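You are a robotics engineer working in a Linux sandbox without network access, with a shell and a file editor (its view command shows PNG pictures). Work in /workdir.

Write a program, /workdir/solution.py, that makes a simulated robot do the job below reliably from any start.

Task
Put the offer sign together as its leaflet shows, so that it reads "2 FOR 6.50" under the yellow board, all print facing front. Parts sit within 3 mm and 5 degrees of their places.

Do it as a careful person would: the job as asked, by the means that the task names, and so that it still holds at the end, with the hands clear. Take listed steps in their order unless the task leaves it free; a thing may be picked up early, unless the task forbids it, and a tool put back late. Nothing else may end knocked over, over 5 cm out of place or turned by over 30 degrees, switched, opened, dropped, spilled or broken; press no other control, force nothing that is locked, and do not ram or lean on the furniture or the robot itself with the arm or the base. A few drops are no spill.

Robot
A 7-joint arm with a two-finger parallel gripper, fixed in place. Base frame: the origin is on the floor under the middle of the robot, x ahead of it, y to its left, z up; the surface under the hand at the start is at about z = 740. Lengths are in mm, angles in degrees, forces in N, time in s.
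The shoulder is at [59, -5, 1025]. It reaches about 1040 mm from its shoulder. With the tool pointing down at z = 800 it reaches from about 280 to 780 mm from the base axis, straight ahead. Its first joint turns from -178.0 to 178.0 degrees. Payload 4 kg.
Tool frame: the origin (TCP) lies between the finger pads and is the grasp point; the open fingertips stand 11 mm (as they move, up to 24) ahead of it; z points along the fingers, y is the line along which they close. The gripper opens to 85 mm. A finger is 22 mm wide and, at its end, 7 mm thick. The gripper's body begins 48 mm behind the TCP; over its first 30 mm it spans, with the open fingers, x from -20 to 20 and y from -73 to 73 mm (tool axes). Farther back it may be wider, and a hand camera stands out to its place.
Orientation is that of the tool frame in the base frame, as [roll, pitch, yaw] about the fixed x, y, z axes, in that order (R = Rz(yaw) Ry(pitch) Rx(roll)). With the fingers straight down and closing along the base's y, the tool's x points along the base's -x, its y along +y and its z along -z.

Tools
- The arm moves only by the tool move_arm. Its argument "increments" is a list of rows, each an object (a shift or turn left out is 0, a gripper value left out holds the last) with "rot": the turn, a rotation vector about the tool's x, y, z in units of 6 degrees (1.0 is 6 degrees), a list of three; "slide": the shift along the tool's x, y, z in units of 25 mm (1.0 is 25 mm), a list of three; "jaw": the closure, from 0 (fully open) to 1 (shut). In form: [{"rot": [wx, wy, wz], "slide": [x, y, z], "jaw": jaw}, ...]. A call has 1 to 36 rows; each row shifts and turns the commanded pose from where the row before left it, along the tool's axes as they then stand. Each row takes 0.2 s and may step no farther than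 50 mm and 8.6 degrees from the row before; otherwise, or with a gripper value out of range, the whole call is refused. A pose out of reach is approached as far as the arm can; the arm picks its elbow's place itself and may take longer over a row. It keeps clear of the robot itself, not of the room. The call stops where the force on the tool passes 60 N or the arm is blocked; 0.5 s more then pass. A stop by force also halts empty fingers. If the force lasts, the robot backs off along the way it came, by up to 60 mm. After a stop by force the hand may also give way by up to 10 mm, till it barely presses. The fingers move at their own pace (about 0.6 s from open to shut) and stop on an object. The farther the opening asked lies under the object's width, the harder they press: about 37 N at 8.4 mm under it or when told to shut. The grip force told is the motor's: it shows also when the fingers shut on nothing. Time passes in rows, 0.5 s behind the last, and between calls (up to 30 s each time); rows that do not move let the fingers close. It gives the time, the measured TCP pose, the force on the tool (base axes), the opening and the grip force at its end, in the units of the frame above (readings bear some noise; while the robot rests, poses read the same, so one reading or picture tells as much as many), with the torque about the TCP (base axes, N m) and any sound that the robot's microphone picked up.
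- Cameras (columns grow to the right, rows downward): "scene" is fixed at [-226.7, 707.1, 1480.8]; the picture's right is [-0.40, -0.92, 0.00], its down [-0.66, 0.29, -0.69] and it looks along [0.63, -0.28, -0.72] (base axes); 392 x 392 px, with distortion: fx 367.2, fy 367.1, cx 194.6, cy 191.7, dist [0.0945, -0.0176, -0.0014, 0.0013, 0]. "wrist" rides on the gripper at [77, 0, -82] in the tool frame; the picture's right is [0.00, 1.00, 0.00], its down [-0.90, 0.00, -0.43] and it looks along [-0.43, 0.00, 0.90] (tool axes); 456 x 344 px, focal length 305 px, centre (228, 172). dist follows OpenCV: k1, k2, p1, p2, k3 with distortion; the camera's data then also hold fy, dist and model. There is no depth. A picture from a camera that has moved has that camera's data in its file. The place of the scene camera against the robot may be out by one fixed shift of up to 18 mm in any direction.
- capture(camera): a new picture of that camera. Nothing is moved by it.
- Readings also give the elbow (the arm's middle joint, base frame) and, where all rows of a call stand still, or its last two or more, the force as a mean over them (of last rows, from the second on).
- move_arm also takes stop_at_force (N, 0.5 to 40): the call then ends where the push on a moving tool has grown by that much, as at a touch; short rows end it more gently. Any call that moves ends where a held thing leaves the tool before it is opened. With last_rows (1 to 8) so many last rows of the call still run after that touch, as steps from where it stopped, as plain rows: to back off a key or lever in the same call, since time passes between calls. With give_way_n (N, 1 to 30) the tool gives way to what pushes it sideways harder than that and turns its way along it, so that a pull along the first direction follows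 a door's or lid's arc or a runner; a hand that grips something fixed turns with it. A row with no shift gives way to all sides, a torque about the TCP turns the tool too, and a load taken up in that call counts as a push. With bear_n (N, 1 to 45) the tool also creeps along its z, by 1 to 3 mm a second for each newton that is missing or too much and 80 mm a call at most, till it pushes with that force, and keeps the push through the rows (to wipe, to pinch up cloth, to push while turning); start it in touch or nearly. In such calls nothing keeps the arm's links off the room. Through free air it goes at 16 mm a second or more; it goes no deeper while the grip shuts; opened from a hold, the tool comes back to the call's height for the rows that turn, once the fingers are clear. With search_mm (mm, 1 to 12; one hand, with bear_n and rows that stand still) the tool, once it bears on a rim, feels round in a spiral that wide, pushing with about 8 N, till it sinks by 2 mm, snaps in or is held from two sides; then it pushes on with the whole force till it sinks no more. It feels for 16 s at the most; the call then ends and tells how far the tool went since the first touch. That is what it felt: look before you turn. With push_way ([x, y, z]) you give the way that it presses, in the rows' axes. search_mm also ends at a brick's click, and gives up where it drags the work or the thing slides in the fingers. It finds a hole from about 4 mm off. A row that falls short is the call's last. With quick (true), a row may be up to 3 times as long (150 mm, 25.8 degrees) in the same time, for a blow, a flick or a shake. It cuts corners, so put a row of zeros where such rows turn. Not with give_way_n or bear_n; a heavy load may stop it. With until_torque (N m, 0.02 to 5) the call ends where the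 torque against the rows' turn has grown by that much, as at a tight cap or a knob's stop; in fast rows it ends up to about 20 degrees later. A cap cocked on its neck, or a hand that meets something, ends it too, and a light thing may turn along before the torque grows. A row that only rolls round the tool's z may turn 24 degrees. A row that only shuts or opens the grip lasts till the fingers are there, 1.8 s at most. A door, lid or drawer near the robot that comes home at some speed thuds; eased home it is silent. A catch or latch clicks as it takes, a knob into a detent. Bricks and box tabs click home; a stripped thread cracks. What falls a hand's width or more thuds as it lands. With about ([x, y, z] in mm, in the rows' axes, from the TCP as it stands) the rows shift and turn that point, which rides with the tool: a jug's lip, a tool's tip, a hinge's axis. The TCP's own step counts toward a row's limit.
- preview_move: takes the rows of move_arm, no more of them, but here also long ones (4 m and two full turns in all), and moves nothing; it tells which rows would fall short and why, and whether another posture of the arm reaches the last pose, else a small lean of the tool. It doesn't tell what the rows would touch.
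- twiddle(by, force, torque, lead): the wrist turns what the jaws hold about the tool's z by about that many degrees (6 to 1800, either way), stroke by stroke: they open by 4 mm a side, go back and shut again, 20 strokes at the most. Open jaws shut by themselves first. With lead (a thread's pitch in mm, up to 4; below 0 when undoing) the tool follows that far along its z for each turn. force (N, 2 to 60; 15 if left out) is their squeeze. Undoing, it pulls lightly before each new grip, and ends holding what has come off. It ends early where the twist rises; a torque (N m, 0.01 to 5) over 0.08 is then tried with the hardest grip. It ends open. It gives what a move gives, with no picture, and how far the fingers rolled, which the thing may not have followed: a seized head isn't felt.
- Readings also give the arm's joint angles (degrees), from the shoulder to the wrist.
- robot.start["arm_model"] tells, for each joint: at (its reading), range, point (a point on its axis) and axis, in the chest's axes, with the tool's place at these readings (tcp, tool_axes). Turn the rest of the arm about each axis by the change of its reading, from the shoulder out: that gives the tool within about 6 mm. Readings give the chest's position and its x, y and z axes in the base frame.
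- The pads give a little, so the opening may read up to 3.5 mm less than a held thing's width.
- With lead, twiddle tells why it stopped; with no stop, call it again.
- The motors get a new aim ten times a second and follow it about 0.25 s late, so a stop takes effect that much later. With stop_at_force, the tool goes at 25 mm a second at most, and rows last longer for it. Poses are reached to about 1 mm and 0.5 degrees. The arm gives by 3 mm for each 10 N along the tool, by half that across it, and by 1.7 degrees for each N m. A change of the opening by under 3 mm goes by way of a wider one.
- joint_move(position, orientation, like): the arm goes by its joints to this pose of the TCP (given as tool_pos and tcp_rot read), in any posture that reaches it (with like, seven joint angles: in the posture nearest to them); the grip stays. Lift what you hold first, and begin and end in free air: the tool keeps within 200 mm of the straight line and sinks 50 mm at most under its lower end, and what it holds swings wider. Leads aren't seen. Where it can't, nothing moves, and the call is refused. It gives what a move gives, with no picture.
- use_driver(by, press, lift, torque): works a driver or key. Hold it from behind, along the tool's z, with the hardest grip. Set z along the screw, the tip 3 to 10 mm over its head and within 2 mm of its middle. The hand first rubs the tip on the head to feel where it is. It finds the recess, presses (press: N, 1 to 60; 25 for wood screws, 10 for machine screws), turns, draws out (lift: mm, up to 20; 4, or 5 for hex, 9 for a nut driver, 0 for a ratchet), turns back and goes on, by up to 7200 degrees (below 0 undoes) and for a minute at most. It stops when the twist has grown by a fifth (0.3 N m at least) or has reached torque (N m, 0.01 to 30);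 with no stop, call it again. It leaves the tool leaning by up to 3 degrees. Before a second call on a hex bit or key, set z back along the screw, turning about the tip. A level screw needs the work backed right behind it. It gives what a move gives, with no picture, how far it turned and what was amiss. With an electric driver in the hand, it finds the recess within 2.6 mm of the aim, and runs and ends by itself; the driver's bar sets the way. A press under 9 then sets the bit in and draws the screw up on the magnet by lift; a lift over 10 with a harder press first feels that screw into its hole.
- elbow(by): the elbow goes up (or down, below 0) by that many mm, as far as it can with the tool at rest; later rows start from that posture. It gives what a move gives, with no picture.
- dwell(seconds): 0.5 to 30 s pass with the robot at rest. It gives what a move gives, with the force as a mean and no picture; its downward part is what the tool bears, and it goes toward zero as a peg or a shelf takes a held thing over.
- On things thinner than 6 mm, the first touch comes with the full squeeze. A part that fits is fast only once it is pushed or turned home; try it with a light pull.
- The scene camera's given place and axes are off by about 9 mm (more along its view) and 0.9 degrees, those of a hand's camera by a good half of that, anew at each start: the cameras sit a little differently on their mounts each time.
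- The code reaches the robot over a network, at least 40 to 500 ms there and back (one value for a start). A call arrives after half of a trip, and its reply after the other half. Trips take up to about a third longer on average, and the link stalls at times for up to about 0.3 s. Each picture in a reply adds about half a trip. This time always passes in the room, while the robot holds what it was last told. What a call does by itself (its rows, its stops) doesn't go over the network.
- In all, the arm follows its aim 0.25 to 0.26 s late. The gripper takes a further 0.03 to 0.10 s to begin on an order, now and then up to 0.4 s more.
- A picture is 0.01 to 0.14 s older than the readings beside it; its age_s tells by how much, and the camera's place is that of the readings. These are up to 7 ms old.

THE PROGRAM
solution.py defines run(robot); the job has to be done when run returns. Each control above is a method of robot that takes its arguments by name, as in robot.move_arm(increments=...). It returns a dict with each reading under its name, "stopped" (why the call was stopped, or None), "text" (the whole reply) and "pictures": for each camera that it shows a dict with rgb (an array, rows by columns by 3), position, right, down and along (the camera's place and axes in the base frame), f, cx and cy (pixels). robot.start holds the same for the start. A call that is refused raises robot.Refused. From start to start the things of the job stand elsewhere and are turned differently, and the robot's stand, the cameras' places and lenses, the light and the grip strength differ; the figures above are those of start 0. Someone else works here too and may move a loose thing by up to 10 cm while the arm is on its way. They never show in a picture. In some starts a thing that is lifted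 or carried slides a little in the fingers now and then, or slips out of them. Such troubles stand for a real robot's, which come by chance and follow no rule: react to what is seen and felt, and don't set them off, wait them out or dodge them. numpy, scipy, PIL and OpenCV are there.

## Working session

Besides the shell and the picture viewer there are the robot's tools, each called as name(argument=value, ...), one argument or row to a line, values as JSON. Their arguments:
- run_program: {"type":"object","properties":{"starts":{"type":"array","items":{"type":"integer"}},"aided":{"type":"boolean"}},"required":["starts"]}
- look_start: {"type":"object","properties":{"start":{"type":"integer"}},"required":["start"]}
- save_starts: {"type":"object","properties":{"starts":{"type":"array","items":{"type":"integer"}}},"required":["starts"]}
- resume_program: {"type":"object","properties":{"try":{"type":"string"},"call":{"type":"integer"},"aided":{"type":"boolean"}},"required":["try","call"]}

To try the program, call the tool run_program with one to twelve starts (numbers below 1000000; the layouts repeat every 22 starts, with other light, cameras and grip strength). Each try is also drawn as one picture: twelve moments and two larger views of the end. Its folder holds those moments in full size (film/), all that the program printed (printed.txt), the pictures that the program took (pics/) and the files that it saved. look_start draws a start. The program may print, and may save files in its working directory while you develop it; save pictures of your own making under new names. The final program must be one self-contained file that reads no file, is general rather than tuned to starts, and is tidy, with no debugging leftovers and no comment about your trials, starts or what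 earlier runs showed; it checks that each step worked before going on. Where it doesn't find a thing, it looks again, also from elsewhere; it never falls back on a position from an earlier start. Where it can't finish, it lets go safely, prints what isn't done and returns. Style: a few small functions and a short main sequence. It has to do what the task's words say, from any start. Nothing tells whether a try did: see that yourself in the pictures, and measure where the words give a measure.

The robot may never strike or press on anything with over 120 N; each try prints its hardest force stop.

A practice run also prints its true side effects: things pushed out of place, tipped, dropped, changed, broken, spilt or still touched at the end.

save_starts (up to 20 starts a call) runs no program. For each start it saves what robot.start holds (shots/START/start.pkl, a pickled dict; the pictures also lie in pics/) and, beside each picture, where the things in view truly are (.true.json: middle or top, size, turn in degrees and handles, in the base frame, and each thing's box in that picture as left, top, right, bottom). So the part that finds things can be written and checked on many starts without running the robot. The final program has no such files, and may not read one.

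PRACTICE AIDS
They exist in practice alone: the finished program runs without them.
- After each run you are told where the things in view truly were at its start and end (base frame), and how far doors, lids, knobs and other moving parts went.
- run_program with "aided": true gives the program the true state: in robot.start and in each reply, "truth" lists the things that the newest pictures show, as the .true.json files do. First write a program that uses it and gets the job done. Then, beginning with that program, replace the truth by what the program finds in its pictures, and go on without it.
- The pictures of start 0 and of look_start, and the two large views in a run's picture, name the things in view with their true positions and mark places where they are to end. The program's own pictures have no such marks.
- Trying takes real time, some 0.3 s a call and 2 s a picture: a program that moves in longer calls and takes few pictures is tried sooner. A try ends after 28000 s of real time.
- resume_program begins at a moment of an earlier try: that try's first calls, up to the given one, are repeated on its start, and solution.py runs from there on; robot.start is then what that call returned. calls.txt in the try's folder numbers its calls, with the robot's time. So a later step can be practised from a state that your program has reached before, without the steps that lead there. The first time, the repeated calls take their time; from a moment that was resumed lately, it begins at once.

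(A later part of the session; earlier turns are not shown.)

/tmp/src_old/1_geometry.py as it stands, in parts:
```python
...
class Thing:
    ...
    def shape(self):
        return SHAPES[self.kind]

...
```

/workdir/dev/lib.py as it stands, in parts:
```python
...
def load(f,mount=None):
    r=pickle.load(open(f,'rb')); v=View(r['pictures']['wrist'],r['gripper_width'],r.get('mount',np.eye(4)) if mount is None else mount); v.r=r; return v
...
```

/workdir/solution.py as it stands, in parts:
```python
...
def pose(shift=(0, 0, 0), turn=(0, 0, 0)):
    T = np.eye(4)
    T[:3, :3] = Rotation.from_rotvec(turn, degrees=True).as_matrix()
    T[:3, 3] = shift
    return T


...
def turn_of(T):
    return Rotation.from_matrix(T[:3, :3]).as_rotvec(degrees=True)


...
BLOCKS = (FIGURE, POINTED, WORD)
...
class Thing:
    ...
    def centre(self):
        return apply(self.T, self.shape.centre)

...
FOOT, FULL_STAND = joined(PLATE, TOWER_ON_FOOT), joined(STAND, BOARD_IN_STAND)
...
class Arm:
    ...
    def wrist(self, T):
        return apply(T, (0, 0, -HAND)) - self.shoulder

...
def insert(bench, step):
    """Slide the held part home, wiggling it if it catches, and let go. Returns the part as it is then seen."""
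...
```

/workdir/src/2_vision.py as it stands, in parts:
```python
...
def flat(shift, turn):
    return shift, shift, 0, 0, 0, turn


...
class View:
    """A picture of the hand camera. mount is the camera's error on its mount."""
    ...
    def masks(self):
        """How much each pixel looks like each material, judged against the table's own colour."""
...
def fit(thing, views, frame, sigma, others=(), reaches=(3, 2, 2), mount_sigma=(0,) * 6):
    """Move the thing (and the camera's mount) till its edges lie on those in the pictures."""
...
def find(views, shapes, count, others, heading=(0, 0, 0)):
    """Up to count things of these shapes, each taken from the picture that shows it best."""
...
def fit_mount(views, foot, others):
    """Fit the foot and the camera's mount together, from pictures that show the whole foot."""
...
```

run_program(
  starts=[600,601,602,603,604,605,606,607,608,609,610,615],
)

```text
start 600: the program ran to its end; ended at 913 s after 366 calls; force stops 0; side effects: none; picture: runs/044_start600/film.png
truly, at the start (base frame, mm): sign foot middle [309.0, 444.0, 771.0], turned 139.0 degrees; figure two block middle [374.0, 194.0, 765.0], turned 136.0 degrees; word block middle [299.0, 262.0, 765.0], turned 174.0 degrees; figure six block middle [501.0, 399.0, 765.0], turned 117.0 degrees; figure five block middle [169.0, 568.0, 765.0], turned -79.0 degrees; figure zero block middle [239.0, 788.0, 765.0], turned 67.0 degrees; end piece middle [216.0, 696.0, 765.0], turned 70.0 degrees; grooved post middle [583.0, 375.0, 798.0], turned -167.0 degrees; grooved post middle [595.0, 325.0, 798.0], turned -167.0 degrees; offer board middle [436.0, 579.0, 785.0], turned -30.0 degrees; figure eight block middle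 [158.0, 430.0, 765.0], turned -50.0 degrees
truly, at the end (base frame, mm): sign foot middle [309.0, 444.0, 771.0], turned 139.0 degrees; figure two block middle [376.0, 387.0, 777.0], turned 139.0 degrees; word block middle [341.0, 417.0, 777.0], turned 140.0 degrees; figure six block middle [302.0, 450.0, 777.0], turned 140.0 degrees; figure five block middle [272.0, 476.0, 777.0], turned 140.0 degrees; figure zero block middle [246.0, 498.0, 777.0], turned 139.0 degrees; end piece middle [223.0, 518.0, 777.0], turned 139.0 degrees; grooved post middle [219.0, 521.0, 824.0], turned -41.0 degrees; grooved post middle [400.0, 367.0, 824.0], turned 139.0 degrees; offer board middle [308.0, 445.0, 853.0], turned 139.0 degrees; card holder middle [435.0, 577.0, 751.0], turned -30.0 degrees; sign leaflet middle [531.0, 736.0, 873.0], turned -41.0 degrees; figure eight block middle [158.0, 430.0, 765.0], turned -50.0 degrees
truly, parts that move: brown mailer left inner wall turns from 90 (shut) to 0 (open) degrees: 0 at the start, 0 to 0 on the way, 0 at the end; brown mailer left wall top turns from 90 (shut) to 0 (open) degrees: 0 at the start, 0 to 0 on the way, 0 at the end; brown mailer left back ear turns from 90 (shut) to 0 (open) degrees: 0 at the start, 0 to 0 on the way, 0 at the end; brown mailer left outer wall turns from 90 (shut) to 0 (open) degrees: -0 at the start, -0 to -0 on the way, -0 at the end; brown mailer left lid wing turns from 90 (shut) to 0 (open) degrees: 0 at the start, 0 to 0 on the way, 0 at the end

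start 601: the program ran to its end; ended at 898 s after 336 calls; force stops 0; side effects: none; picture: runs/044_start601/film.png
truly, at the start (base frame, mm): sign foot middle [337.0, 470.0, 771.0], turned -45.0 degrees; figure two block middle [343.0, 342.0, 765.0], turned 41.0 degrees; word block middle [79.0, 645.0, 765.0], turned 110.0 degrees; figure six block middle [634.0, 288.0, 765.0], turned 111.0 degrees; figure five block middle [222.0, 476.0, 765.0], turned 136.0 degrees; figure zero block middle [310.0, 701.0, 765.0], turned 85.0 degrees; end piece middle [117.0, 534.0, 765.0], turned -130.0 degrees; grooved post middle [554.0, 503.0, 798.0], turned -143.0 degrees; grooved post middle [585.0, 462.0, 798.0], turned -143.0 degrees; offer board middle [374.0, 553.0, 785.0], turned -44.0 degrees; figure eight block middle [158.0, 430.0, 765.0], turned -50.0 degrees; card holder middle [374.0, 552.0, 751.0], turned -44.0 degrees; figure three block middle [483.0, 281.0, 765.0], turned -40.0 degrees; post holder middle [570.0, 483.0, 755.0], turned -53.0 degrees
truly, at the end (base frame, mm): sign foot middle [337.0, 470.0, 771.0], turned -45.0 degrees; figure two block middle [275.0, 531.0, 777.0], turned -44.0 degrees; word block middle [307.0, 499.0, 777.0], turned -44.0 degrees; figure six block middle [344.0, 463.0, 777.0], turned -44.0 degrees; figure five block middle [372.0, 435.0, 777.0], turned -44.0 degrees; figure zero block middle [397.0, 411.0, 777.0], turned -44.0 degrees; end piece middle [419.0, 389.0, 777.0], turned -45.0 degrees; grooved post middle [422.0, 386.0, 824.0], turned 135.0 degrees; grooved post middle [252.0, 553.0, 824.0], turned -44.0 degrees; offer board middle [338.0, 470.0, 853.0], turned -44.0 degrees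; card holder middle [374.0, 552.0, 751.0], turned -44.0 degrees; post holder middle [570.0, 481.0, 755.0], turned -54.0 degrees; sign leaflet middle [658.0, 635.0, 873.0], turned -49.0 degrees; figure eight block middle [158.0, 430.0, 765.0], turned -50.0 degrees
truly, parts that move: brown mailer left inner wall turns from 90 (shut) to 0 (open) degrees: 0 at the start, 0 to 0 on the way, 0 at the end; brown mailer left outer wall turns from 90 (shut) to 0 (open) degrees: -0 at the start, -0 to -0 on the way, -0 at the end; brown mailer left back ear turns from 90 (shut) to 0 (open) degrees: 0 at the start, 0 to 0 on the way, 0 at the end; brown mailer left front ear turns from 90 (shut) to 0 (open) degrees: -0 at the start, -0 to -0 on the way, -0 at the end; brown mailer left wall top turns from 90 (shut) to 0 (open) degrees: 0 at the start, 0 to 0 on the way, 0 at the end

start 602: the program ran to its end; ended at 802 s after 322 calls; force stops 0; side effects: none; picture: runs/044_start602/film.png
truly, at the start (base frame, mm): sign foot middle [329.0, 315.0, 771.0], turned 140.0 degrees; figure two block middle [523.0, 87.0, 765.0], turned -165.0 degrees; word block middle [195.0, 530.0, 765.0], turned -166.0 degrees; figure six block middle [205.0, 262.0, 765.0], turned 161.0 degrees; figure five block middle [368.0, 609.0, 765.0], turned -134.0 degrees; figure zero block middle [125.0, 476.0, 765.0], turned 34.0 degrees; end piece middle [397.0, 372.0, 765.0], turned -82.0 degrees; grooved post middle [563.0, 270.0, 798.0], turned -166.0 degrees; grooved post middle [575.0, 219.0, 798.0], turned -166.0 degrees; offer board middle [407.0, 478.0, 785.0], turned -45.0 degrees; figure eight block middle [157.0, 359.0, 765.0], turned -50.0 degrees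; card holder middle [407.0, 477.0, 751.0], turned -45.0 degrees; figure three block middle [482.0, 210.0, 765.0], turned -40.0 degrees
truly, at the end (base frame, mm): sign foot middle [328.0, 315.0, 771.0], turned 140.0 degrees; figure two block middle [395.0, 258.0, 777.0], turned 140.0 degrees; word block middle [360.0, 288.0, 777.0], turned 140.0 degrees; figure six block middle [321.0, 321.0, 777.0], turned 140.0 degrees; figure five block middle [291.0, 346.0, 777.0], turned 140.0 degrees; figure zero block middle [265.0, 369.0, 777.0], turned 140.0 degrees; end piece middle [241.0, 389.0, 777.0], turned 140.0 degrees; grooved post middle [419.0, 238.0, 824.0], turned 140.0 degrees; grooved post middle [237.0, 392.0, 824.0], turned -40.0 degrees; offer board middle [329.0, 315.0, 853.0], turned 140.0 degrees; sign leaflet middle [586.0, 633.0, 873.0], turned -49.0 degrees; card holder middle [407.0, 478.0, 751.0], turned -45.0 degrees
truly, parts that move: brown mailer left inner wall turns from 90 (shut) to 0 (open) degrees: 0 at the start, 0 to 0 on the way, 0 at the end; brown mailer left wall top turns from 90 (shut) to 0 (open) degrees: 0 at the start, 0 to 0 on the way, 0 at the end; brown mailer left outer wall turns from 90 (shut) to 0 (open) degrees: -0 at the start, -0 to -0 on the way, -0 at the end; brown mailer left back ear turns from 90 (shut) to 0 (open) degrees: 0 at the start, 0 to 0 on the way, 0 at the end

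start 603: the program ran to its end; ended at 896 s after 297 calls; force stops 0; side effects: none; picture: runs/044_start603/film.png
truly, at the start (base frame, mm): sign foot middle [394.0, 401.0, 771.0], turned -44.0 degrees; figure two block middle [363.0, 270.0, 765.0], turned 57.0 degrees; word block middle [489.0, 122.0, 765.0], turned 94.0 degrees; figure six block middle [667.0, 292.0, 765.0], turned -143.0 degrees; figure five block middle [108.0, 606.0, 765.0], turned 114.0 degrees; figure zero block middle [475.0, 540.0, 765.0], turned -42.0 degrees; end piece middle [259.0, 414.0, 765.0], turned -112.0 degrees; grooved post middle [607.0, 419.0, 798.0], turned -130.0 degrees; grooved post middle [647.0, 385.0, 798.0], turned -130.0 degrees; offer board middle [416.0, 511.0, 785.0], turned -41.0 degrees; figure eight block middle [193.0, 394.0, 765.0], turned -50.0 degrees; card holder middle [415.0, 510.0, 751.0], turned -41.0 degrees
truly, at the end (base frame, mm): sign foot middle [394.0, 401.0, 771.0], turned -44.0 degrees; figure two block middle [331.0, 462.0, 777.0], turned -43.0 degrees; word block middle [364.0, 430.0, 777.0], turned -44.0 degrees; figure six block middle [401.0, 395.0, 777.0], turned -43.0 degrees; figure five block middle [430.0, 368.0, 777.0], turned -43.0 degrees; figure zero block middle [454.0, 345.0, 777.0], turned -43.0 degrees; end piece middle [477.0, 323.0, 777.0], turned -44.0 degrees; grooved post middle [308.0, 483.0, 824.0], turned -44.0 degrees; grooved post middle [480.0, 320.0, 824.0], turned 136.0 degrees; offer board middle [394.0, 403.0, 853.0], turned -43.0 degrees; card holder middle [416.0, 511.0, 751.0], turned -42.0 degrees; sign leaflet middle [662.0, 622.0, 873.0], turned -45.0 degrees; post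 holder middle [627.0, 402.0, 755.0], turned -40.0 degrees; figure three block middle [518.0, 245.0, 765.0], turned -40.0 degrees
truly, parts that move: brown mailer left inner wall turns from 90 (shut) to 0 (open) degrees: 0 at the start, 0 to 0 on the way, 0 at the end; brown mailer left wall top turns from 90 (shut) to 0 (open) degrees: 0 at the start, 0 to 0 on the way, 0 at the end; brown mailer left outer wall turns from 90 (shut) to 0 (open) degrees: -0 at the start, -0 to -0 on the way, -0 at the end; brown mailer left back ear turns from 90 (shut) to 0 (open) degrees: 0 at the start, 0 to 0 on the way, 0 at the end; brown mailer left front ear turns from 90 (shut) to 0 (open) degrees: -0 at the start, -0 to -0 on the way, -0 at the end; brown mailer left lid wing turns from 90 (shut) to 0 (open) degrees: 0 at the start, 0 to 0 on the way, 0 at the end

start 604: the program ran to its end; ended at 965 s after 358 calls; force stops 0; side effects: none; picture: runs/044_start604/film.png
truly, at the start (base frame, mm): sign foot middle [286.0, 481.0, 771.0], turned -43.0 degrees; figure two block middle [371.0, 244.0, 765.0], turned 164.0 degrees; word block middle [153.0, 662.0, 765.0], turned -130.0 degrees; figure six block middle [489.0, 232.0, 765.0], turned 79.0 degrees; figure five block middle [156.0, 396.0, 765.0], turned -39.0 degrees; figure zero block middle [281.0, 659.0, 765.0], turned -156.0 degrees; end piece middle [249.0, 777.0, 765.0], turned -176.0 degrees; grooved post middle [532.0, 515.0, 798.0], turned -153.0 degrees; grooved post middle [556.0, 469.0, 798.0], turned -153.0 degrees; offer board middle [376.0, 524.0, 785.0], turned -40.0 degrees; figure eight block middle [122.0, 465.0, 765.0], turned -50.0 degrees
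truly, at the end (base frame, mm): sign foot middle [286.0, 481.0, 771.0], turned -43.0 degrees; figure two block middle [220.0, 540.0, 777.0], turned -43.0 degrees; word block middle [254.0, 509.0, 777.0], turned -43.0 degrees; figure six block middle [292.0, 475.0, 777.0], turned -43.0 degrees; figure five block middle [321.0, 448.0, 777.0], turned -43.0 degrees; figure zero block middle [346.0, 425.0, 777.0], turned -42.0 degrees; end piece middle [369.0, 404.0, 777.0], turned -43.0 degrees; grooved post middle [373.0, 401.0, 824.0], turned 137.0 degrees; grooved post middle [198.0, 561.0, 824.0], turned -43.0 degrees; offer board middle [286.0, 481.0, 853.0], turned -43.0 degrees; card holder middle [376.0, 524.0, 751.0], turned -41.0 degrees; figure eight block middle [122.0, 465.0, 765.0], turned -50.0 degrees; sign leaflet middle [558.0, 722.0, 873.0], turned -43.0 degrees
truly, parts that move: brown mailer left inner wall turns from 90 (shut) to 0 (open) degrees: 0 at the start, 0 to 0 on the way, 0 at the end; brown mailer left wall top turns from 90 (shut) to 0 (open) degrees: 0 at the start, 0 to 0 on the way, 0 at the end; brown mailer left back ear turns from 90 (shut) to 0 (open) degrees: 0 at the start, 0 to 0 on the way, 0 at the end; brown mailer left outer wall turns from 90 (shut) to 0 (open) degrees: -0 at the start, -0 to -0 on the way, -0 at the end

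start 605: the program ran to its end; ended at 834 s after 352 calls; force stops 0; side effects: none; picture: runs/044_start605/film.png
truly, at the start (base frame, mm): sign foot middle [233.0, 514.0, 771.0], turned -35.0 degrees; figure two block middle [232.0, 637.0, 765.0], turned 138.0 degrees; word block middle [137.0, 420.0, 765.0], turned -132.0 degrees; figure six block middle [254.0, 335.0, 765.0], turned -113.0 degrees; figure five block middle [162.0, 719.0, 765.0], turned -21.0 degrees; figure zero block middle [90.0, 667.0, 765.0], turned 154.0 degrees; end piece middle [38.0, 629.0, 765.0], turned 156.0 degrees; grooved post middle [464.0, 481.0, 798.0], turned -104.0 degrees; grooved post middle [514.0, 468.0, 798.0], turned -104.0 degrees; offer board middle [311.0, 665.0, 785.0], turned -45.0 degrees; figure eight block middle [87.0, 500.0, 765.0], turned -50.0 degrees
truly, at the end (base frame, mm): sign foot middle [233.0, 514.0, 771.0], turned -35.0 degrees; figure two block middle [161.0, 565.0, 777.0], turned -35.0 degrees; word block middle [199.0, 538.0, 777.0], turned -35.0 degrees; figure six block middle [241.0, 509.0, 777.0], turned -36.0 degrees; figure five block middle [274.0, 486.0, 777.0], turned -35.0 degrees; figure zero block middle [302.0, 466.0, 777.0], turned -34.0 degrees; end piece middle [327.0, 449.0, 777.0], turned -35.0 degrees; grooved post middle [136.0, 583.0, 824.0], turned -35.0 degrees; grooved post middle [331.0, 446.0, 824.0], turned 145.0 degrees; offer board middle [233.0, 515.0, 853.0], turned -35.0 degrees; card holder middle [310.0, 664.0, 751.0], turned -46.0 degrees; sign leaflet middle [388.0, 824.0, 873.0], turned -49.0 degrees; figure eight block middle [87.0, 500.0, 765.0], turned -50.0 degrees
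truly, parts that move: brown mailer left back ear turns from 90 (shut) to 0 (open) degrees: 0 at the start, 0 to 0 on the way, 0 at the end; brown mailer left outer wall turns from 90 (shut) to 0 (open) degrees: -0 at the start, -0 to -0 on the way, -0 at the end; brown mailer left wall top turns from 90 (shut) to 0 (open) degrees: 0 at the start, 0 to 0 on the way, 0 at the end; brown mailer left inner wall turns from 90 (shut) to 0 (open) degrees: 0 at the start, 0 to 0 on the way, 0 at the end; brown mailer left lid wing turns from 90 (shut) to 0 (open) degrees: 0 at the start, 0 to 0 on the way, 0 at the end; brown mailer back wall turns from 90 (shut) to 0 (open) degrees: -0 at the start, -0 to -0 on the way, -0 at the end

start 606: the program ran to its end; ended at 941 s after 331 calls; force stops 0; side effects: none; picture: runs/044_start606/film.png
truly, at the start (base frame, mm): sign foot middle [315.0, 533.0, 771.0], turned -46.0 degrees; figure two block middle [270.0, 414.0, 765.0], turned 79.0 degrees; word block middle [120.0, 688.0, 765.0], turned 140.0 degrees; figure six block middle [605.0, 388.0, 765.0], turned -132.0 degrees; figure five block middle [46.0, 678.0, 765.0], turned -21.0 degrees; figure zero block middle [73.0, 555.0, 765.0], turned 0.0 degrees; end piece middle [238.0, 698.0, 765.0], turned 51.0 degrees; grooved post middle [518.0, 489.0, 798.0], turned -142.0 degrees; grooved post middle [550.0, 448.0, 798.0], turned -142.0 degrees; offer board middle [384.0, 629.0, 785.0], turned -59.0 degrees; figure eight block middle [158.0, 500.0, 765.0], turned -50.0 degrees
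truly, at the end (base frame, mm): sign foot middle [315.0, 533.0, 771.0], turned -46.0 degrees; figure two block middle [254.0, 596.0, 777.0], turned -46.0 degrees; word block middle [286.0, 563.0, 777.0], turned -46.0 degrees; figure six block middle [322.0, 526.0, 777.0], turned -46.0 degrees; figure five block middle [349.0, 498.0, 777.0], turned -46.0 degrees; figure zero block middle [373.0, 473.0, 777.0], turned -46.0 degrees; end piece middle [395.0, 450.0, 777.0], turned -46.0 degrees; grooved post middle [233.0, 618.0, 824.0], turned -46.0 degrees; grooved post middle [398.0, 447.0, 824.0], turned 134.0 degrees; offer board middle [316.0, 533.0, 853.0], turned -46.0 degrees; card holder middle [384.0, 630.0, 751.0], turned -59.0 degrees; figure eight block middle [158.0, 500.0, 765.0], turned -50.0 degrees; sign leaflet middle [537.0, 743.0, 873.0], turned -51.0 degrees
truly, parts that move: brown mailer left inner wall turns from 90 (shut) to 0 (open) degrees: 0 at the start, 0 to 0 on the way, 0 at the end; brown mailer left wall top turns from 90 (shut) to 0 (open) degrees: 0 at the start, 0 to 0 on the way, 0 at the end; brown mailer left outer wall turns from 90 (shut) to 0 (open) degrees: -0 at the start, -0 to -0 on the way, -0 at the end; brown mailer left back ear turns from 90 (shut) to 0 (open) degrees: 0 at the start, 0 to 0 on the way, 0 at the end

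start 607: the program ran to its end; ended at 1535 s after 601 calls; force stops 0; side effects: none; picture: runs/044_start607/film.png
truly, at the start (base frame, mm): sign foot middle [237.0, 522.0, 771.0], turned -65.0 degrees; figure two block middle [325.0, 346.0, 765.0], turned -23.0 degrees; word block middle [222.0, 325.0, 765.0], turned 44.0 degrees; figure six block middle [444.0, 266.0, 765.0], turned 150.0 degrees; figure five block middle [118.0, 658.0, 765.0], turned -11.0 degrees; figure zero block middle [123.0, 829.0, 765.0], turned 126.0 degrees; end piece middle [59.0, 758.0, 765.0], turned -132.0 degrees; grooved post middle [477.0, 503.0, 798.0], turned -125.0 degrees; grooved post middle [520.0, 473.0, 798.0], turned -125.0 degrees; offer board middle [301.0, 653.0, 785.0], turned -42.0 degrees; figure eight block middle [87.0, 500.0, 765.0], turned -50.0 degrees; card holder middle [300.0, 652.0, 751.0], turned -42.0 degrees; figure three block middle [412.0, 352.0, 765.0], turned -40.0 degrees
truly, at the end (base frame, mm): sign foot middle [237.0, 522.0, 771.0], turned -65.0 degrees; figure two block middle [199.0, 602.0, 777.0], turned -65.0 degrees; word block middle [219.0, 560.0, 777.0], turned -65.0 degrees; figure six block middle [240.0, 514.0, 777.0], turned -65.0 degrees; figure five block middle [257.0, 478.0, 777.0], turned -65.0 degrees; figure zero block middle [272.0, 447.0, 777.0], turned -64.0 degrees; end piece middle [286.0, 419.0, 777.0], turned -65.0 degrees; grooved post middle [288.0, 415.0, 824.0], turned 115.0 degrees; grooved post middle [186.0, 629.0, 824.0], turned -65.0 degrees; offer board middle [237.0, 522.0, 853.0], turned -65.0 degrees; card holder middle [300.0, 652.0, 751.0], turned -42.0 degrees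; figure eight block middle [87.0, 500.0, 765.0], turned -50.0 degrees; sign leaflet middle [505.0, 725.0, 873.0], turned -46.0 degrees
truly, parts that move: brown mailer left inner wall turns from 90 (shut) to 0 (open) degrees: 0 at the start, 0 to 0 on the way, 0 at the end; brown mailer left back ear turns from 90 (shut) to 0 (open) degrees: 0 at the start, 0 to 0 on the way, 0 at the end; brown mailer left wall top turns from 90 (shut) to 0 (open) degrees: 0 at the start, 0 to 0 on the way, 0 at the end; brown mailer left lid wing turns from 90 (shut) to 0 (open) degrees: 0 at the start, 0 to 0 on the way, 0 at the end; brown mailer left outer wall turns from 90 (shut) to 0 (open) degrees: -0 at the start, -0 to -0 on the way, -0 at the end; brown mailer left front ear turns from 90 (shut) to 0 (open) degrees: -0 at the start, -0 to -0 on the way, -0 at the end
Setback: the arm stopped on its way (stopped in row 15: the held thing left the tool; the commanded pose is now the measured one).
Setback: the part "right post" is not to be found.
Setback: the part "right post" is not to be found.
Setback: the part "right post" is not to be found.

start 608: the program ran to its end; ended at 1457 s after 560 calls; force stops 0; side effects: none; picture: runs/044_start608/film.png
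truly, at the start (base frame, mm): sign foot middle [243.0, 586.0, 771.0], turned 126.0 degrees; figure two block middle [451.0, 306.0, 765.0], turned -116.0 degrees; word block middle [236.0, 421.0, 765.0], turned 22.0 degrees; figure six block middle [341.0, 325.0, 765.0], turned -34.0 degrees; figure five block middle [18.0, 660.0, 765.0], turned 113.0 degrees; figure zero block middle [83.0, 697.0, 765.0], turned 148.0 degrees; end piece middle [209.0, 821.0, 765.0], turned 32.0 degrees; grooved post middle [473.0, 499.0, 798.0], turned -111.0 degrees; grooved post middle [521.0, 480.0, 798.0], turned -111.0 degrees; offer board middle [381.0, 683.0, 785.0], turned -56.0 degrees; figure eight block middle [122.0, 536.0, 765.0], turned -50.0 degrees
truly, at the end (base frame, mm): sign foot middle [244.0, 586.0, 771.0], turned 126.0 degrees; figure two block middle [296.0, 515.0, 777.0], turned 125.0 degrees; word block middle [269.0, 553.0, 777.0], turned 126.0 degrees; figure six block middle [239.0, 594.0, 777.0], turned 126.0 degrees; figure five block middle [216.0, 626.0, 777.0], turned 126.0 degrees; figure zero block middle [196.0, 654.0, 777.0], turned 126.0 degrees; end piece middle [178.0, 679.0, 777.0], turned 125.0 degrees; grooved post middle [314.0, 490.0, 824.0], turned 128.0 degrees; grooved post middle [176.0, 682.0, 824.0], turned -55.0 degrees; offer board middle [172.0, 551.0, 741.0], turned 124.0 degrees; figure eight block middle [119.0, 533.0, 765.0], turned -57.0 degrees; card holder middle [380.0, 683.0, 751.0], turned -57.0 degrees
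truly, parts that move: brown mailer left inner wall turns from 90 (shut) to 0 (open) degrees: 0 at the start, 0 to 0 on the way, 0 at the end; brown mailer left wall top turns from 90 (shut) to 0 (open) degrees: 0 at the start, 0 to 0 on the way, 0 at the end; brown mailer left back ear turns from 90 (shut) to 0 (open) degrees: 0 at the start, 0 to 0 on the way, 0 at the end; brown mailer left outer wall turns from 90 (shut) to 0 (open) degrees: -0 at the start, -0 to -0 on the way, -0 at the end
Setback: the arm stopped on its way (stopped in row 8: the held thing left the tool; the commanded pose is now the measured one).
Setback: the part has slipped out of the fingers.
Setback: the fingers cannot get at the board.
Setback: the fingers cannot get at the board.
Setback: the fingers cannot get at the board.
Setback: the fingers cannot get at the board.
Setback: the fingers cannot get at the board.
Not in place: ['board']. Reason: the fingers cannot get at the board.

start 609: the program ran to its end; ended at 859 s after 321 calls; force stops 0; side effects: none; picture: runs/044_start609/film.png
truly, at the start (base frame, mm): sign foot middle [258.0, 534.0, 771.0], turned 134.0 degrees; figure two block middle [374.0, 325.0, 765.0], turned 60.0 degrees; word block middle [432.0, 230.0, 765.0], turned 171.0 degrees; figure six block middle [349.0, 582.0, 765.0], turned -24.0 degrees; figure five block middle [230.0, 794.0, 765.0], turned 126.0 degrees; figure zero block middle [-2.0, 635.0, 765.0], turned 63.0 degrees; end piece middle [286.0, 673.0, 765.0], turned -174.0 degrees; grooved post middle [462.0, 492.0, 798.0], turned -160.0 degrees; grooved post middle [479.0, 443.0, 798.0], turned -160.0 degrees; offer board middle [393.0, 666.0, 785.0],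 turned -42.0 degrees; figure three block middle [447.0, 387.0, 765.0], turned -40.0 degrees; pen carton middle [523.0, 205.0, 749.0], turned 44.0 degrees; post holder middle [470.0, 468.0, 755.0], turned -70.0 degrees; index tab carton middle [636.0, 311.0, 749.0], turned 49.0 degrees; brown mailer left inner wall middle [618.0, 153.0, 741.0], turned to 0.0 degrees (shut 90.0, open 0.0); brown mailer left wall top middle [642.0, 130.0, 741.0], turned to 0.0 degrees (shut 90.0, open 0.0)
truly, at the end (base frame, mm): sign foot middle [257.0, 534.0, 771.0], turned 134.0 degrees; figure two block middle [319.0, 471.0, 777.0], turned 133.0 degrees; word block middle [287.0, 504.0, 777.0], turned 134.0 degrees; figure six block middle [251.0, 541.0, 777.0], turned 134.0 degrees; figure five block middle [224.0, 569.0, 777.0], turned 133.0 degrees; figure zero block middle [201.0, 594.0, 777.0], turned 134.0 degrees; end piece middle [179.0, 617.0, 777.0], turned 134.0 degrees; grooved post middle [340.0, 449.0, 824.0], turned 134.0 degrees; grooved post middle [176.0, 620.0, 824.0], turned -46.0 degrees; offer board middle [259.0, 534.0, 853.0], turned 134.0 degrees; figure eight block middle [122.0, 536.0, 765.0], turned -50.0 degrees; card holder middle [399.0, 675.0, 751.0], turned -41.0 degrees
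truly, parts that move: brown mailer left inner wall turns from 90 (shut) to 0 (open) degrees: 0 at the start, 0 to 0 on the way, 0 at the end; brown mailer left wall top turns from 90 (shut) to 0 (open) degrees: 0 at the start, 0 to 0 on the way, 0 at the end; brown mailer left outer wall turns from 90 (shut) to 0 (open) degrees: -0 at the start, -0 to -0 on the way, -0 at the end; brown mailer left back ear turns from 90 (shut) to 0 (open) degrees: 0 at the start, 0 to 0 on the way, 0 at the end; brown mailer left front ear turns from 90 (shut) to 0 (open) degrees: -0 at the start, -0 to -0 on the way, -0 at the end

start 610: the program ran to its end; ended at 800 s after 314 calls; force stops 0; side effects: none; picture: runs/044_start610/film.png
truly, at the start (base frame, mm): sign foot middle [260.0, -507.0, 771.0], turned -139.0 degrees; figure two block middle [69.0, -536.0, 765.0], turned 44.0 degrees; word block middle [22.0, -634.0, 765.0], turned 145.0 degrees; figure six block middle [-103.0, -667.0, 765.0], turned -117.0 degrees; figure five block middle [480.0, -462.0, 765.0], turned 129.0 degrees; figure zero block middle [552.0, -415.0, 765.0], turned 102.0 degrees; end piece middle [156.0, -488.0, 765.0], turned 112.0 degrees; grooved post middle [193.0, -718.0, 798.0], turned 107.0 degrees; grooved post middle [144.0, -734.0, 798.0], turned 107.0 degrees; offer board middle [345.0, -593.0, 785.0], turned -120.0 degrees; figure eight block middle [218.0, -370.0, 765.0], turned -140.0 degrees; figure three block middle [69.0, -695.0, 765.0], turned -130.0 degrees; card holder middle [344.0, -593.0, 751.0], turned -120.0 degrees; post holder middle [168.0, -726.0, 755.0], turned -163.0 degrees
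truly, at the end (base frame, mm): sign foot middle [259.0, -507.0, 771.0], turned -139.0 degrees; figure two block middle [326.0, -449.0, 777.0], turned -139.0 degrees; word block middle [290.0, -479.0, 777.0], turned -139.0 degrees; figure six block middle [252.0, -513.0, 777.0], turned -139.0 degrees; figure five block middle [222.0, -540.0, 777.0], turned -139.0 degrees; figure zero block middle [196.0, -563.0, 777.0], turned -139.0 degrees; end piece middle [173.0, -583.0, 777.0], turned -139.0 degrees; grooved post middle [349.0, -428.0, 824.0], turned -139.0 degrees; grooved post middle [169.0, -586.0, 824.0], turned 41.0 degrees; offer board middle [260.0, -506.0, 853.0], turned -139.0 degrees; card holder middle [344.0, -593.0, 751.0], turned -120.0 degrees; sign leaflet middle [482.0, -713.0, 873.0], turned -136.0 degrees; figure eight block middle [218.0, -370.0, 765.0], turned -140.0 degrees; post holder middle [167.0, -726.0, 755.0], turned -163.0 degrees
truly, parts that move: brown mailer left inner wall turns from 90 (shut) to 0 (open) degrees: 0 at the start, 0 to 0 on the way, 0 at the end; brown mailer left front ear turns from 90 (shut) to 0 (open) degrees: -0 at the start, -0 to -0 on the way, -0 at the end; brown mailer left outer wall turns from 90 (shut) to 0 (open) degrees: -0 at the start, -0 to -0 on the way, -0 at the end

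start 615: the program ran to its end; ended at 1068 s after 358 calls; force stops 0; side effects: none; picture: runs/044_start615/film.png
truly, at the start (base frame, mm): sign foot middle [336.0, 561.0, 771.0], turned -42.0 degrees; figure two block middle [272.0, 402.0, 765.0], turned -123.0 degrees; word block middle [60.0, 603.0, 765.0], turned -102.0 degrees; figure six block middle [241.0, 482.0, 765.0], turned 123.0 degrees; figure five block middle [239.0, 765.0, 765.0], turned 132.0 degrees; figure zero block middle [95.0, 678.0, 765.0], turned -180.0 degrees; end piece middle [150.0, 598.0, 765.0], turned 115.0 degrees; grooved post middle [487.0, 426.0, 798.0], turned -128.0 degrees; grooved post middle [528.0, 394.0, 798.0], turned -128.0 degrees; offer board middle [410.0, 643.0, 785.0], turned -48.0 degrees; figure eight block middle [158.0, 500.0, 765.0], turned -50.0 degrees; figure three block middle [483.0, 352.0, 765.0], turned -40.0 degrees; post holder middle [507.0, 410.0, 755.0], turned -38.0 degrees; card holder middle [409.0, 642.0, 751.0], turned -48.0 degrees
truly, at the end (base frame, mm): sign foot middle [336.0, 561.0, 771.0], turned -42.0 degrees; figure two block middle [272.0, 402.0, 765.0], turned -123.0 degrees; word block middle [60.0, 603.0, 765.0], turned -102.0 degrees; figure six block middle [241.0, 482.0, 765.0], turned 123.0 degrees; figure five block middle [239.0, 765.0, 765.0], turned 132.0 degrees; figure zero block middle [95.0, 678.0, 765.0], turned -180.0 degrees; end piece middle [150.0, 598.0, 765.0], turned 115.0 degrees; grooved post middle [487.0, 426.0, 798.0], turned -128.0 degrees; grooved post middle [528.0, 394.0, 798.0], turned -128.0 degrees; offer board middle [410.0, 643.0, 785.0], turned -48.0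 degrees; card holder middle [409.0, 642.0, 751.0], turned -48.0 degrees; figure eight block middle [158.0, 500.0, 765.0], turned -50.0 degrees
truly, parts that move: brown mailer left inner wall turns from 90 (shut) to 0 (open) degrees: 0 at the start, 0 to 0 on the way, 0 at the end; brown mailer left outer wall turns from 90 (shut) to 0 (open) degrees: -0 at the start, -0 to -0 on the way, -0 at the end; brown mailer left back ear turns from 90 (shut) to 0 (open) degrees: 0 at the start, 0 to 0 on the way, 0 at the end; brown mailer left lid wing turns from 90 (shut) to 0 (open) degrees: 0 at the start, 0 to 0 on the way, 0 at the end; brown mailer left wall top turns from 90 (shut) to 0 (open) degrees: 0 at the start, 0 to 0 on the way, 0 at the end; brown mailer left front ear turns from 90 (shut) to 0 (open) degrees: -0 at the start, -0 to -0 on the way, -0 at the end
Setback: the part "2" is not to be found.
Setback: the part "2" is not to be found.
Setback: the part "2" is not to be found.
Setback: the part "2" is not to be found.
Setback: the part "2" is not to be found.
Setback: the part "2" is not to be found.
Not in place: ['2', 'FOR', '6.', '5', '0', 'end piece', 'left post', 'right post', 'board']. Reason: the part "2" is not to be found.
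```

```bash
cd /workdir && cat > dev/sh.py <<'EOF'
import cv2,numpy as np,glob,sys
run,a,b=sys.argv[1],sys.argv[2],sys.argv[3]; s=float(sys.argv[4]); n=int(sys.argv[5])
fs=sorted(glob.glob(f'runs/{run}/pics/*_wrist.png'))
idx=list(range(int(a),int(b))) if b!='-' else [int(x) for x in a.split(',')]
ims=[]
for i in idx:
    im=cv2.resize(cv2.imread(fs[i]),None,fx=s,fy=s,interpolation=cv2.INTER_AREA if s<1 else cv2.INTER_CUBIC); cv2.putText(im,'%d:%s'%(i%len(fs),fs[i][-13:-10]),(5,20),0,0.6,(0,255,0),2); ims.append(im)
while len(ims)%n: ims.append(ims[0]*0)
cv2.imwrite('/tmp/a.png',np.vstack([np.hstack(ims[i:i+n]) for i in range(0,len(ims),n)])); print(len(fs))
EOF
python3 dev/sh.py 044_start615 20,22,25,26,27,28,29,30,31,32,33,34 - 0.8 4; cat src/3_print.py
```

```text
142

# The left 30 mm of each block's front, in cells of 3 mm.
PRINTS = dict(zip(("2", "5", "0", "3", "6.", "8.", "FOR"), np.array([".+#".index(c) for c in "".join("""
..++##++.. .++++++++. ...++++... ..++###+.. ...+##+... ..++##++.. ..........
.+######+. .+#######. ..+####+.. .+######+. ..+#####.. .+######.. ..........
.+##++###. .+##+++++. .+###+##+. .+##++###. .+###+##+. .###++##+. ..........
.+#+..+##. .+##...... .+##+.+##. .+#+..+##. .+##..+++. .##+..##+. .####.+###
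......+##. .+##++++.. .###..+##. ......+##. .##++++... .+##..##+. +#++++##+#
.....+##+. .+######+. .##+..+##+ ....####+. .######+.. ..######.. +#+..+#+..
....+###+. .+##++###. .##+...##+ ....####+. .#######+. ..######.. +##+++#...
...+##++.. ..++..+##+ .##+...##+ ....++###. .##+..+#+. .+#+++##+. +#++++#..+
..+##+.... .......##+ .+#+..+##. .++...+##+ .##+..+##. .##+..+##. .#....#+++
.+##+..... .+++...##+ .+#+..+#+. .##+..+##+ .+#+..+#+. .##+..+#+. .+....++++
.++++++++. .++++.+++. .++++++++. .+##++###. .+##++##+. .+##+++#+. ..........
.+++++++++ ..+++++++. ..++++++.. ..++###++. ..+####+.. ..++++++.. ..........
.++++++++. ....+++... ...++++... ...+++++.. ...++++... ...++++... ..........
""".split())]).reshape(13, 7, 10).transpose(1, 0, 2)))


def front_of(view, thing, image, xs, zs):
    """The image as it lies on the thing's front face, seen square on."""
    x, z = np.meshgrid(xs, zs)
    return sample(image, view.project(apply(thing.T, np.dstack([x, 0 * x - thing.shape.size[1] / 2, z]))))


def facing(view, thing):
    return -thing.T[:3, 1] @ unit(view.eye - thing.centre)


def read_block(view, block):
    """The block with its front where the print is, and with its text if that shows."""
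    shown = block if facing(view, block) > 0 else block.turned(DOWN)
    if facing(view, shown) < 0.2:
        return block
    left = 2 - block.shape.solids[..., 0].max()
    face = front_of(view, shown, view.image, left + np.arange(0, 30, 0.5), np.arange(43, 4, -0.5))
    ink = cv2.resize(face[..., 1], (10, 13), interpolation=cv2.INTER_AREA)
    if ink.std() < 0.08 * np.median(face[..., 0]):
        return shown.turned(DOWN)
    likeness, text = max((np.corrcoef(ink.ravel(), cells.ravel())[0, 1], text) for text, cells in PRINTS.items()
                         if SHAPE_OF[text] is block.shape)
    return replace(shown, text=text) if likeness > 0.75 else block


def read_post(views, post):
    """The standing post, turned so that its groove is on the side where its top differs most from its corners."""
    posts = [post.turned(spin(yaw)) for yaw in range(0, 360, 90)]
    points = [apply(turned.T, [(5, y, 105) for y in (5, 2, 0, -2)]) for turned in posts]
    tops = [sample(view.image, view.project(points)) for view in views]
    return posts[np.argmax(sum(norm(top[:, 1:].mean(1) - np.median(top[:, 0], 0), axis=1) for top in tops))]


def read_board(view, board, flip=spin(180)):
    """The board, flipped if need be so that its front is where the red print is."""
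    shown = board if facing(view, board) > 0 else board.turned(flip)
    face = front_of(view, shown, view.image, np.arange(-80, 80), np.arange(28, 52))
    redness = np.log((face[..., 0] + 8) / (face[..., 1] + 8))
    return shown if np.ptp(np.percentile(redness, (25, 85))) > 0.25 else shown.turned(flip)
```

View /tmp/a.png

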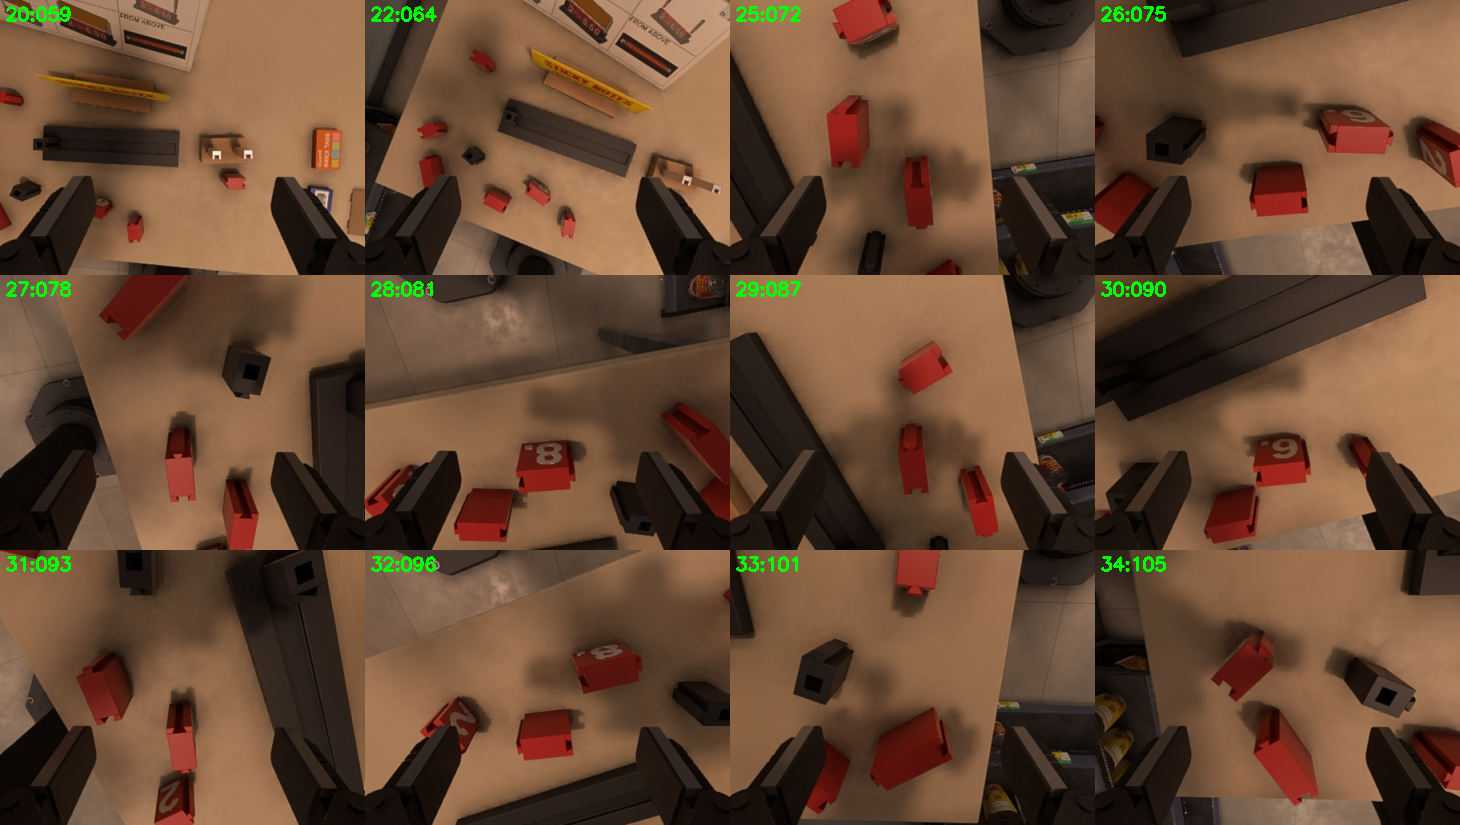

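```bash
cd /workdir && sed -n '1,121p;/^def patches/,/^def find_leaflet/p' src/2_vision.py; cat > dev/r615.py <<'EOF'
import sys,json,glob; sys.path.insert(0,'/workdir')
from solution import *
from PIL import Image
np.set_printoptions(precision=2,suppress=True)
def loader(run):
    R='/workdir/runs/%s/pics/'%run
    ns=[int(f[-14:-11]) for f in sorted(glob.glob(R+'*wrist.json'))]
    def V(i,opening=85,mount=pose()):
        n=ns[i]; d=json.load(open(R+'%03d_wrist.json'%n)); d['rgb']=np.array(Image.open(R+'%03d_wrist.png'%n).convert('RGB')); return View(d,opening,mount)
    return V,ns
def mount_of(V,x,y,yaw):
    foot=Thing(FOOT,pose((x,y,740),(0,0,yaw))); views=[V(n) for n in range(10,16)]
    foot,views[0].mount=fit_mount(views[:4],foot,[])
    foot=fit(foot,views,foot.T,flat(5,1),[],(5,4,3,2,2),(5,5,5,.6,.6,.6)); return views[0].mount,foot
EOF
python3 - <<'EOF'
exec(open('/workdir/dev/r615.py').read())
V,ns=loader('044_start615'); M,foot=mount_of(V,336,561,-42); print(M[:3,3],turn_of(M),foot.score,foot.T[:3,3])
rows=[]
for i in (18,20,22,28):
    v=V(i,85,M); rows.append(np.hstack([v.image[...,::-1]]+[np.dstack([v.masks[k]*255]*3) for k in ('red','black','wood','yellow')]))
cv2.imwrite('/tmp/a.png',cv2.resize(np.uint8(np.vstack(rows)),None,fx=.6,fy=.6,interpolation=cv2.INTER_AREA))
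views=[V(i,85,M) for i in range(16,25)]
print([(t.shape.size[0],t.centre.round(),round(t.score,2)) for t in find(views,BLOCKS,7,[foot])])
EOF
```

```text
# ---------------------------------------------------------------- seeing

CAMERA = pose((77, 0, -81.6), (0, -25.5, 0)) @ spin(90)
SURE, CERTAIN = 0.48, 0.62
Edges = namedtuple("Edges", "points pixels normals lengths")


def blur(image, sigma):
    return cv2.GaussianBlur(np.float32(image), (0, 0), sigma)


def leading(things, count):
    return sorted(things, key=lambda thing: -thing.score)[:count]


def best(things):
    return leading(things, 1)[0]


def flat(shift, turn):
    return shift, shift, 0, 0, 0, turn


def sample(image, pixels):
    return cv2.remap(image, np.float32(pixels), None, cv2.INTER_LINEAR, borderMode=cv2.BORDER_REPLICATE)


class View:
    """A picture of the hand camera. mount is the camera's error on its mount."""

    def __init__(self, picture, opening, mount):
        self.image, self.mount = blur(picture["rgb"], 0.6), mount
        self.focal, self.middle = picture["f"], np.array([picture["cx"], picture["cy"]]) - 0.5
        axes = np.column_stack([picture["right"], picture["down"], picture["along"]])
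        self.given = pose(picture["position"], turn_of(axes))
        self.tool = self.given @ inv(CAMERA)
        self.fingers = apply(self.tool, hand_shape(round(opening)).solids[:6])

    @property
    def eye(self):
        return (self.given @ self.mount)[:3, 3]

    def project(self, points):
        p = apply(inv(self.given @ self.mount), points)
        return self.focal * p[..., :2] / np.maximum(p[..., 2:], 1) + self.middle

    def project_moved(self, moves, points):
        return self.project(points @ moves[:, :3, :3].transpose(0, 2, 1) + moves[:, None, :3, 3])

    def point_at(self, pixel, z):
        ray = (self.given @ self.mount)[:3, :3] @ np.append((pixel - self.middle) / self.focal, 1)
        return self.eye + ray * (z - self.eye[2]) / min(ray[2], -0.01)

    def cover(self, solids):
        """Mask of the pixels that these solids cover, slightly widened."""
        mask = np.zeros(self.image.shape[:2], np.uint8)
        for corners in self.project(solids):
            cv2.fillConvexPoly(mask, cv2.convexHull(np.int32(np.round(corners))), 1)
        return np.float32(cv2.dilate(mask, np.ones((5, 5))))

    @cached_property
    def free(self):
        free = 1 - self.cover(self.fingers)
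        free[[0, -1]] = free[:, [0, -1]] = 0
        return free

    @cached_property
    def masks(self):
        """How much each pixel looks like each material, judged against the table's own colour."""
        r, g, b = np.log(self.image + 8).transpose(2, 0, 1)
        beige = (abs(r - g - 0.1) < 0.17) & (abs(b - g + 0.25) < 0.19) & (g > np.percentile(g, 35))
        red, blue, light = (c - np.median(c[beige] if beige.any() else c) for c in (r - g, b - g, g))
        masks = {
            "red": ramp(red, 0.15, 0.4) * ramp(blue + 0.35 * red, -0.11, 0.14),
            "black": ramp(3 * blue - light, 0.5, 0.9) * ramp(light, -0.05, -0.25) * ramp(abs(red), 0.35, 0.22),
            "wood": ramp(red - blue, 0.06, 0.2) * ramp(red, 0.45, 0.35) * ramp(blue, -0.6, -0.4),
            "yellow": ramp(blue, -0.3, -0.6),
            "white": ramp(blue - red, 0.07, 0.17) * ramp(light, -0.8, -0.5),
            "table": ramp(abs(red) + abs(blue), 0.17, 0.08) * ramp(light, -1.1, -0.7)}
        return {name: np.float32(mask) * self.free for name, mask in masks.items()}

    @cached_property
    def edge_field(self):
        """Edge strength, as a vector at twice the angle of the edge's normal."""
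        image = np.log(blur(self.image, 0.8) + 25)
        gy, gx = np.gradient(image, axis=(0, 1))
        xx, yy, xy = (gx * gx).sum(2), (gy * gy).sum(2), (gx * gy).sum(2)
        return blur(np.dstack([xx - yy, 2 * xy]) / (xx + yy + 0.05 ** 2)[..., None], 0.7)

    def edges(self, thing, others=()):
        """The thing's edge points that this picture should show."""
        shape = thing.shape
        points = apply(thing.T, shape.points)
        pixels = self.project(points)
        along = self.project(apply(thing.T, shape.points + shape.along)) - pixels
        scale = norm(along, axis=1)
        seen = ((pixels > 4) & (pixels < np.array(self.image.shape[1::-1]) - 5)).all(1)
        seen &= scale * norm(points - self.eye, axis=1) > 0.2 * self.focal
        solids = np.concatenate([thing.solids, self.fingers] + [other.solids for other in others])
        seen[seen] = ~hidden(points[seen], self.eye, solids)
        in_shadow = points[:, 2] < TABLE + 1
        lengths = scale * shape.step * np.where(in_shadow, 0.4, 1)
        return Edges(shape.points[seen], pixels[seen],
                     along[seen, ::-1] * (-1, 1) / scale[seen, None], lengths[seen])

    def nearest_steps(self, edges, reach):
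        """For each edge point: how far along its normal the picture has a step, and how clear it is."""
        if not len(edges.points):
            return np.zeros(0), np.zeros(0)
        offsets = np.arange(-reach - 1.5, reach + 1.6, 0.5)
        across = edges.pixels[:, None] + offsets[:, None] * edges.normals[:, None]
        along = edges.normals[:, None, ::-1] * (-1, 1)
        colour = sum(sample(self.image, across + k * along) for k in (-1.5, -0.5, 0.5, 1.5)) / 4
        slope = norm(colour[:, 4:] + colour[:, 3:-1] - colour[:, 1:-3] - colour[:, :-4], axis=2) / 3
        left, mid, right, offsets = slope[:, :-2], slope[:, 1:-1], slope[:, 2:], offsets[3:-3]
        merit = ((mid >= left) & (mid > right)) * mid / (mid + 15) * np.exp(-(offsets / reach) ** 2)
        best = np.arange(len(merit)), merit.argmax(1)
        left, mid, right, found = left[best], mid[best], right[best], merit[best] > 0
        fine = found * 0.25 * (right - left) / np.maximum(2 * mid - left - right, 1e-3)
        return offsets[best[1]] + fine, found * mid ** 2 / (mid ** 2 + 16)

def patches(masks, shape, near):
    """Places where the views agree on the shape's colour, the likeliest first."""
    grid = np.mgrid[-360:361:5, -360:361:5, 3:132:8].T + (*near[:2], TABLE)
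    votes = np.array([[sample(mask, view.project(level)) for level in grid] for view, mask in masks.items()])
    filled = np.maximum(votes.sum(0) / (abs(votes).sum(0) + 1), 0)
    sigma = np.median(shape.size) / 15
    blobs = np.array([blur(level, sigma) - blur(level, 4 * sigma) for level in filled])
    blobs /= 1 + (norm((grid - near)[..., :2], axis=-1) / 200) ** 2
    peaks = (blobs == maximum_filter(blobs, (21, 13, 13))) & (blobs > 0.08)
    return grid[peaks][np.argsort(-blobs[peaks])]


def detect(view, shapes, others=()):
    """Everything in the picture that might have one of these shapes, apart from the other things."""
    mask = np.maximum(colour_mask(view, shapes[0], others), 0)
    size = np.sqrt(np.prod(np.sort(shapes[0].size)[1:]))
    sigma = size / 3.5 * view.focal / (view.eye[2] - TABLE)
    blobs = blur(mask, sigma) - 0.8 * blur(mask, 2 * sigma)
    peaks = (blobs == maximum_filter(blobs, int(2 * sigma) + 1)) & (blobs > 0.08)
    peaks &= blur(view.masks["table"], 2.5 * sigma) > 0.25
    pixels = sorted(np.argwhere(peaks), key=lambda p: -blobs[tuple(p)])[:10 if size < 60 else 4]
    return [explain(view, shapes, pixel[::-1], others) for pixel in pixels]


def find_leaflet(views, guess):
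[ 0.4   3.71 -0.68] [-0.15 -0.39 -0.41] 0.6882583475173337 [335.97 561.53 740.  ]
[]
```

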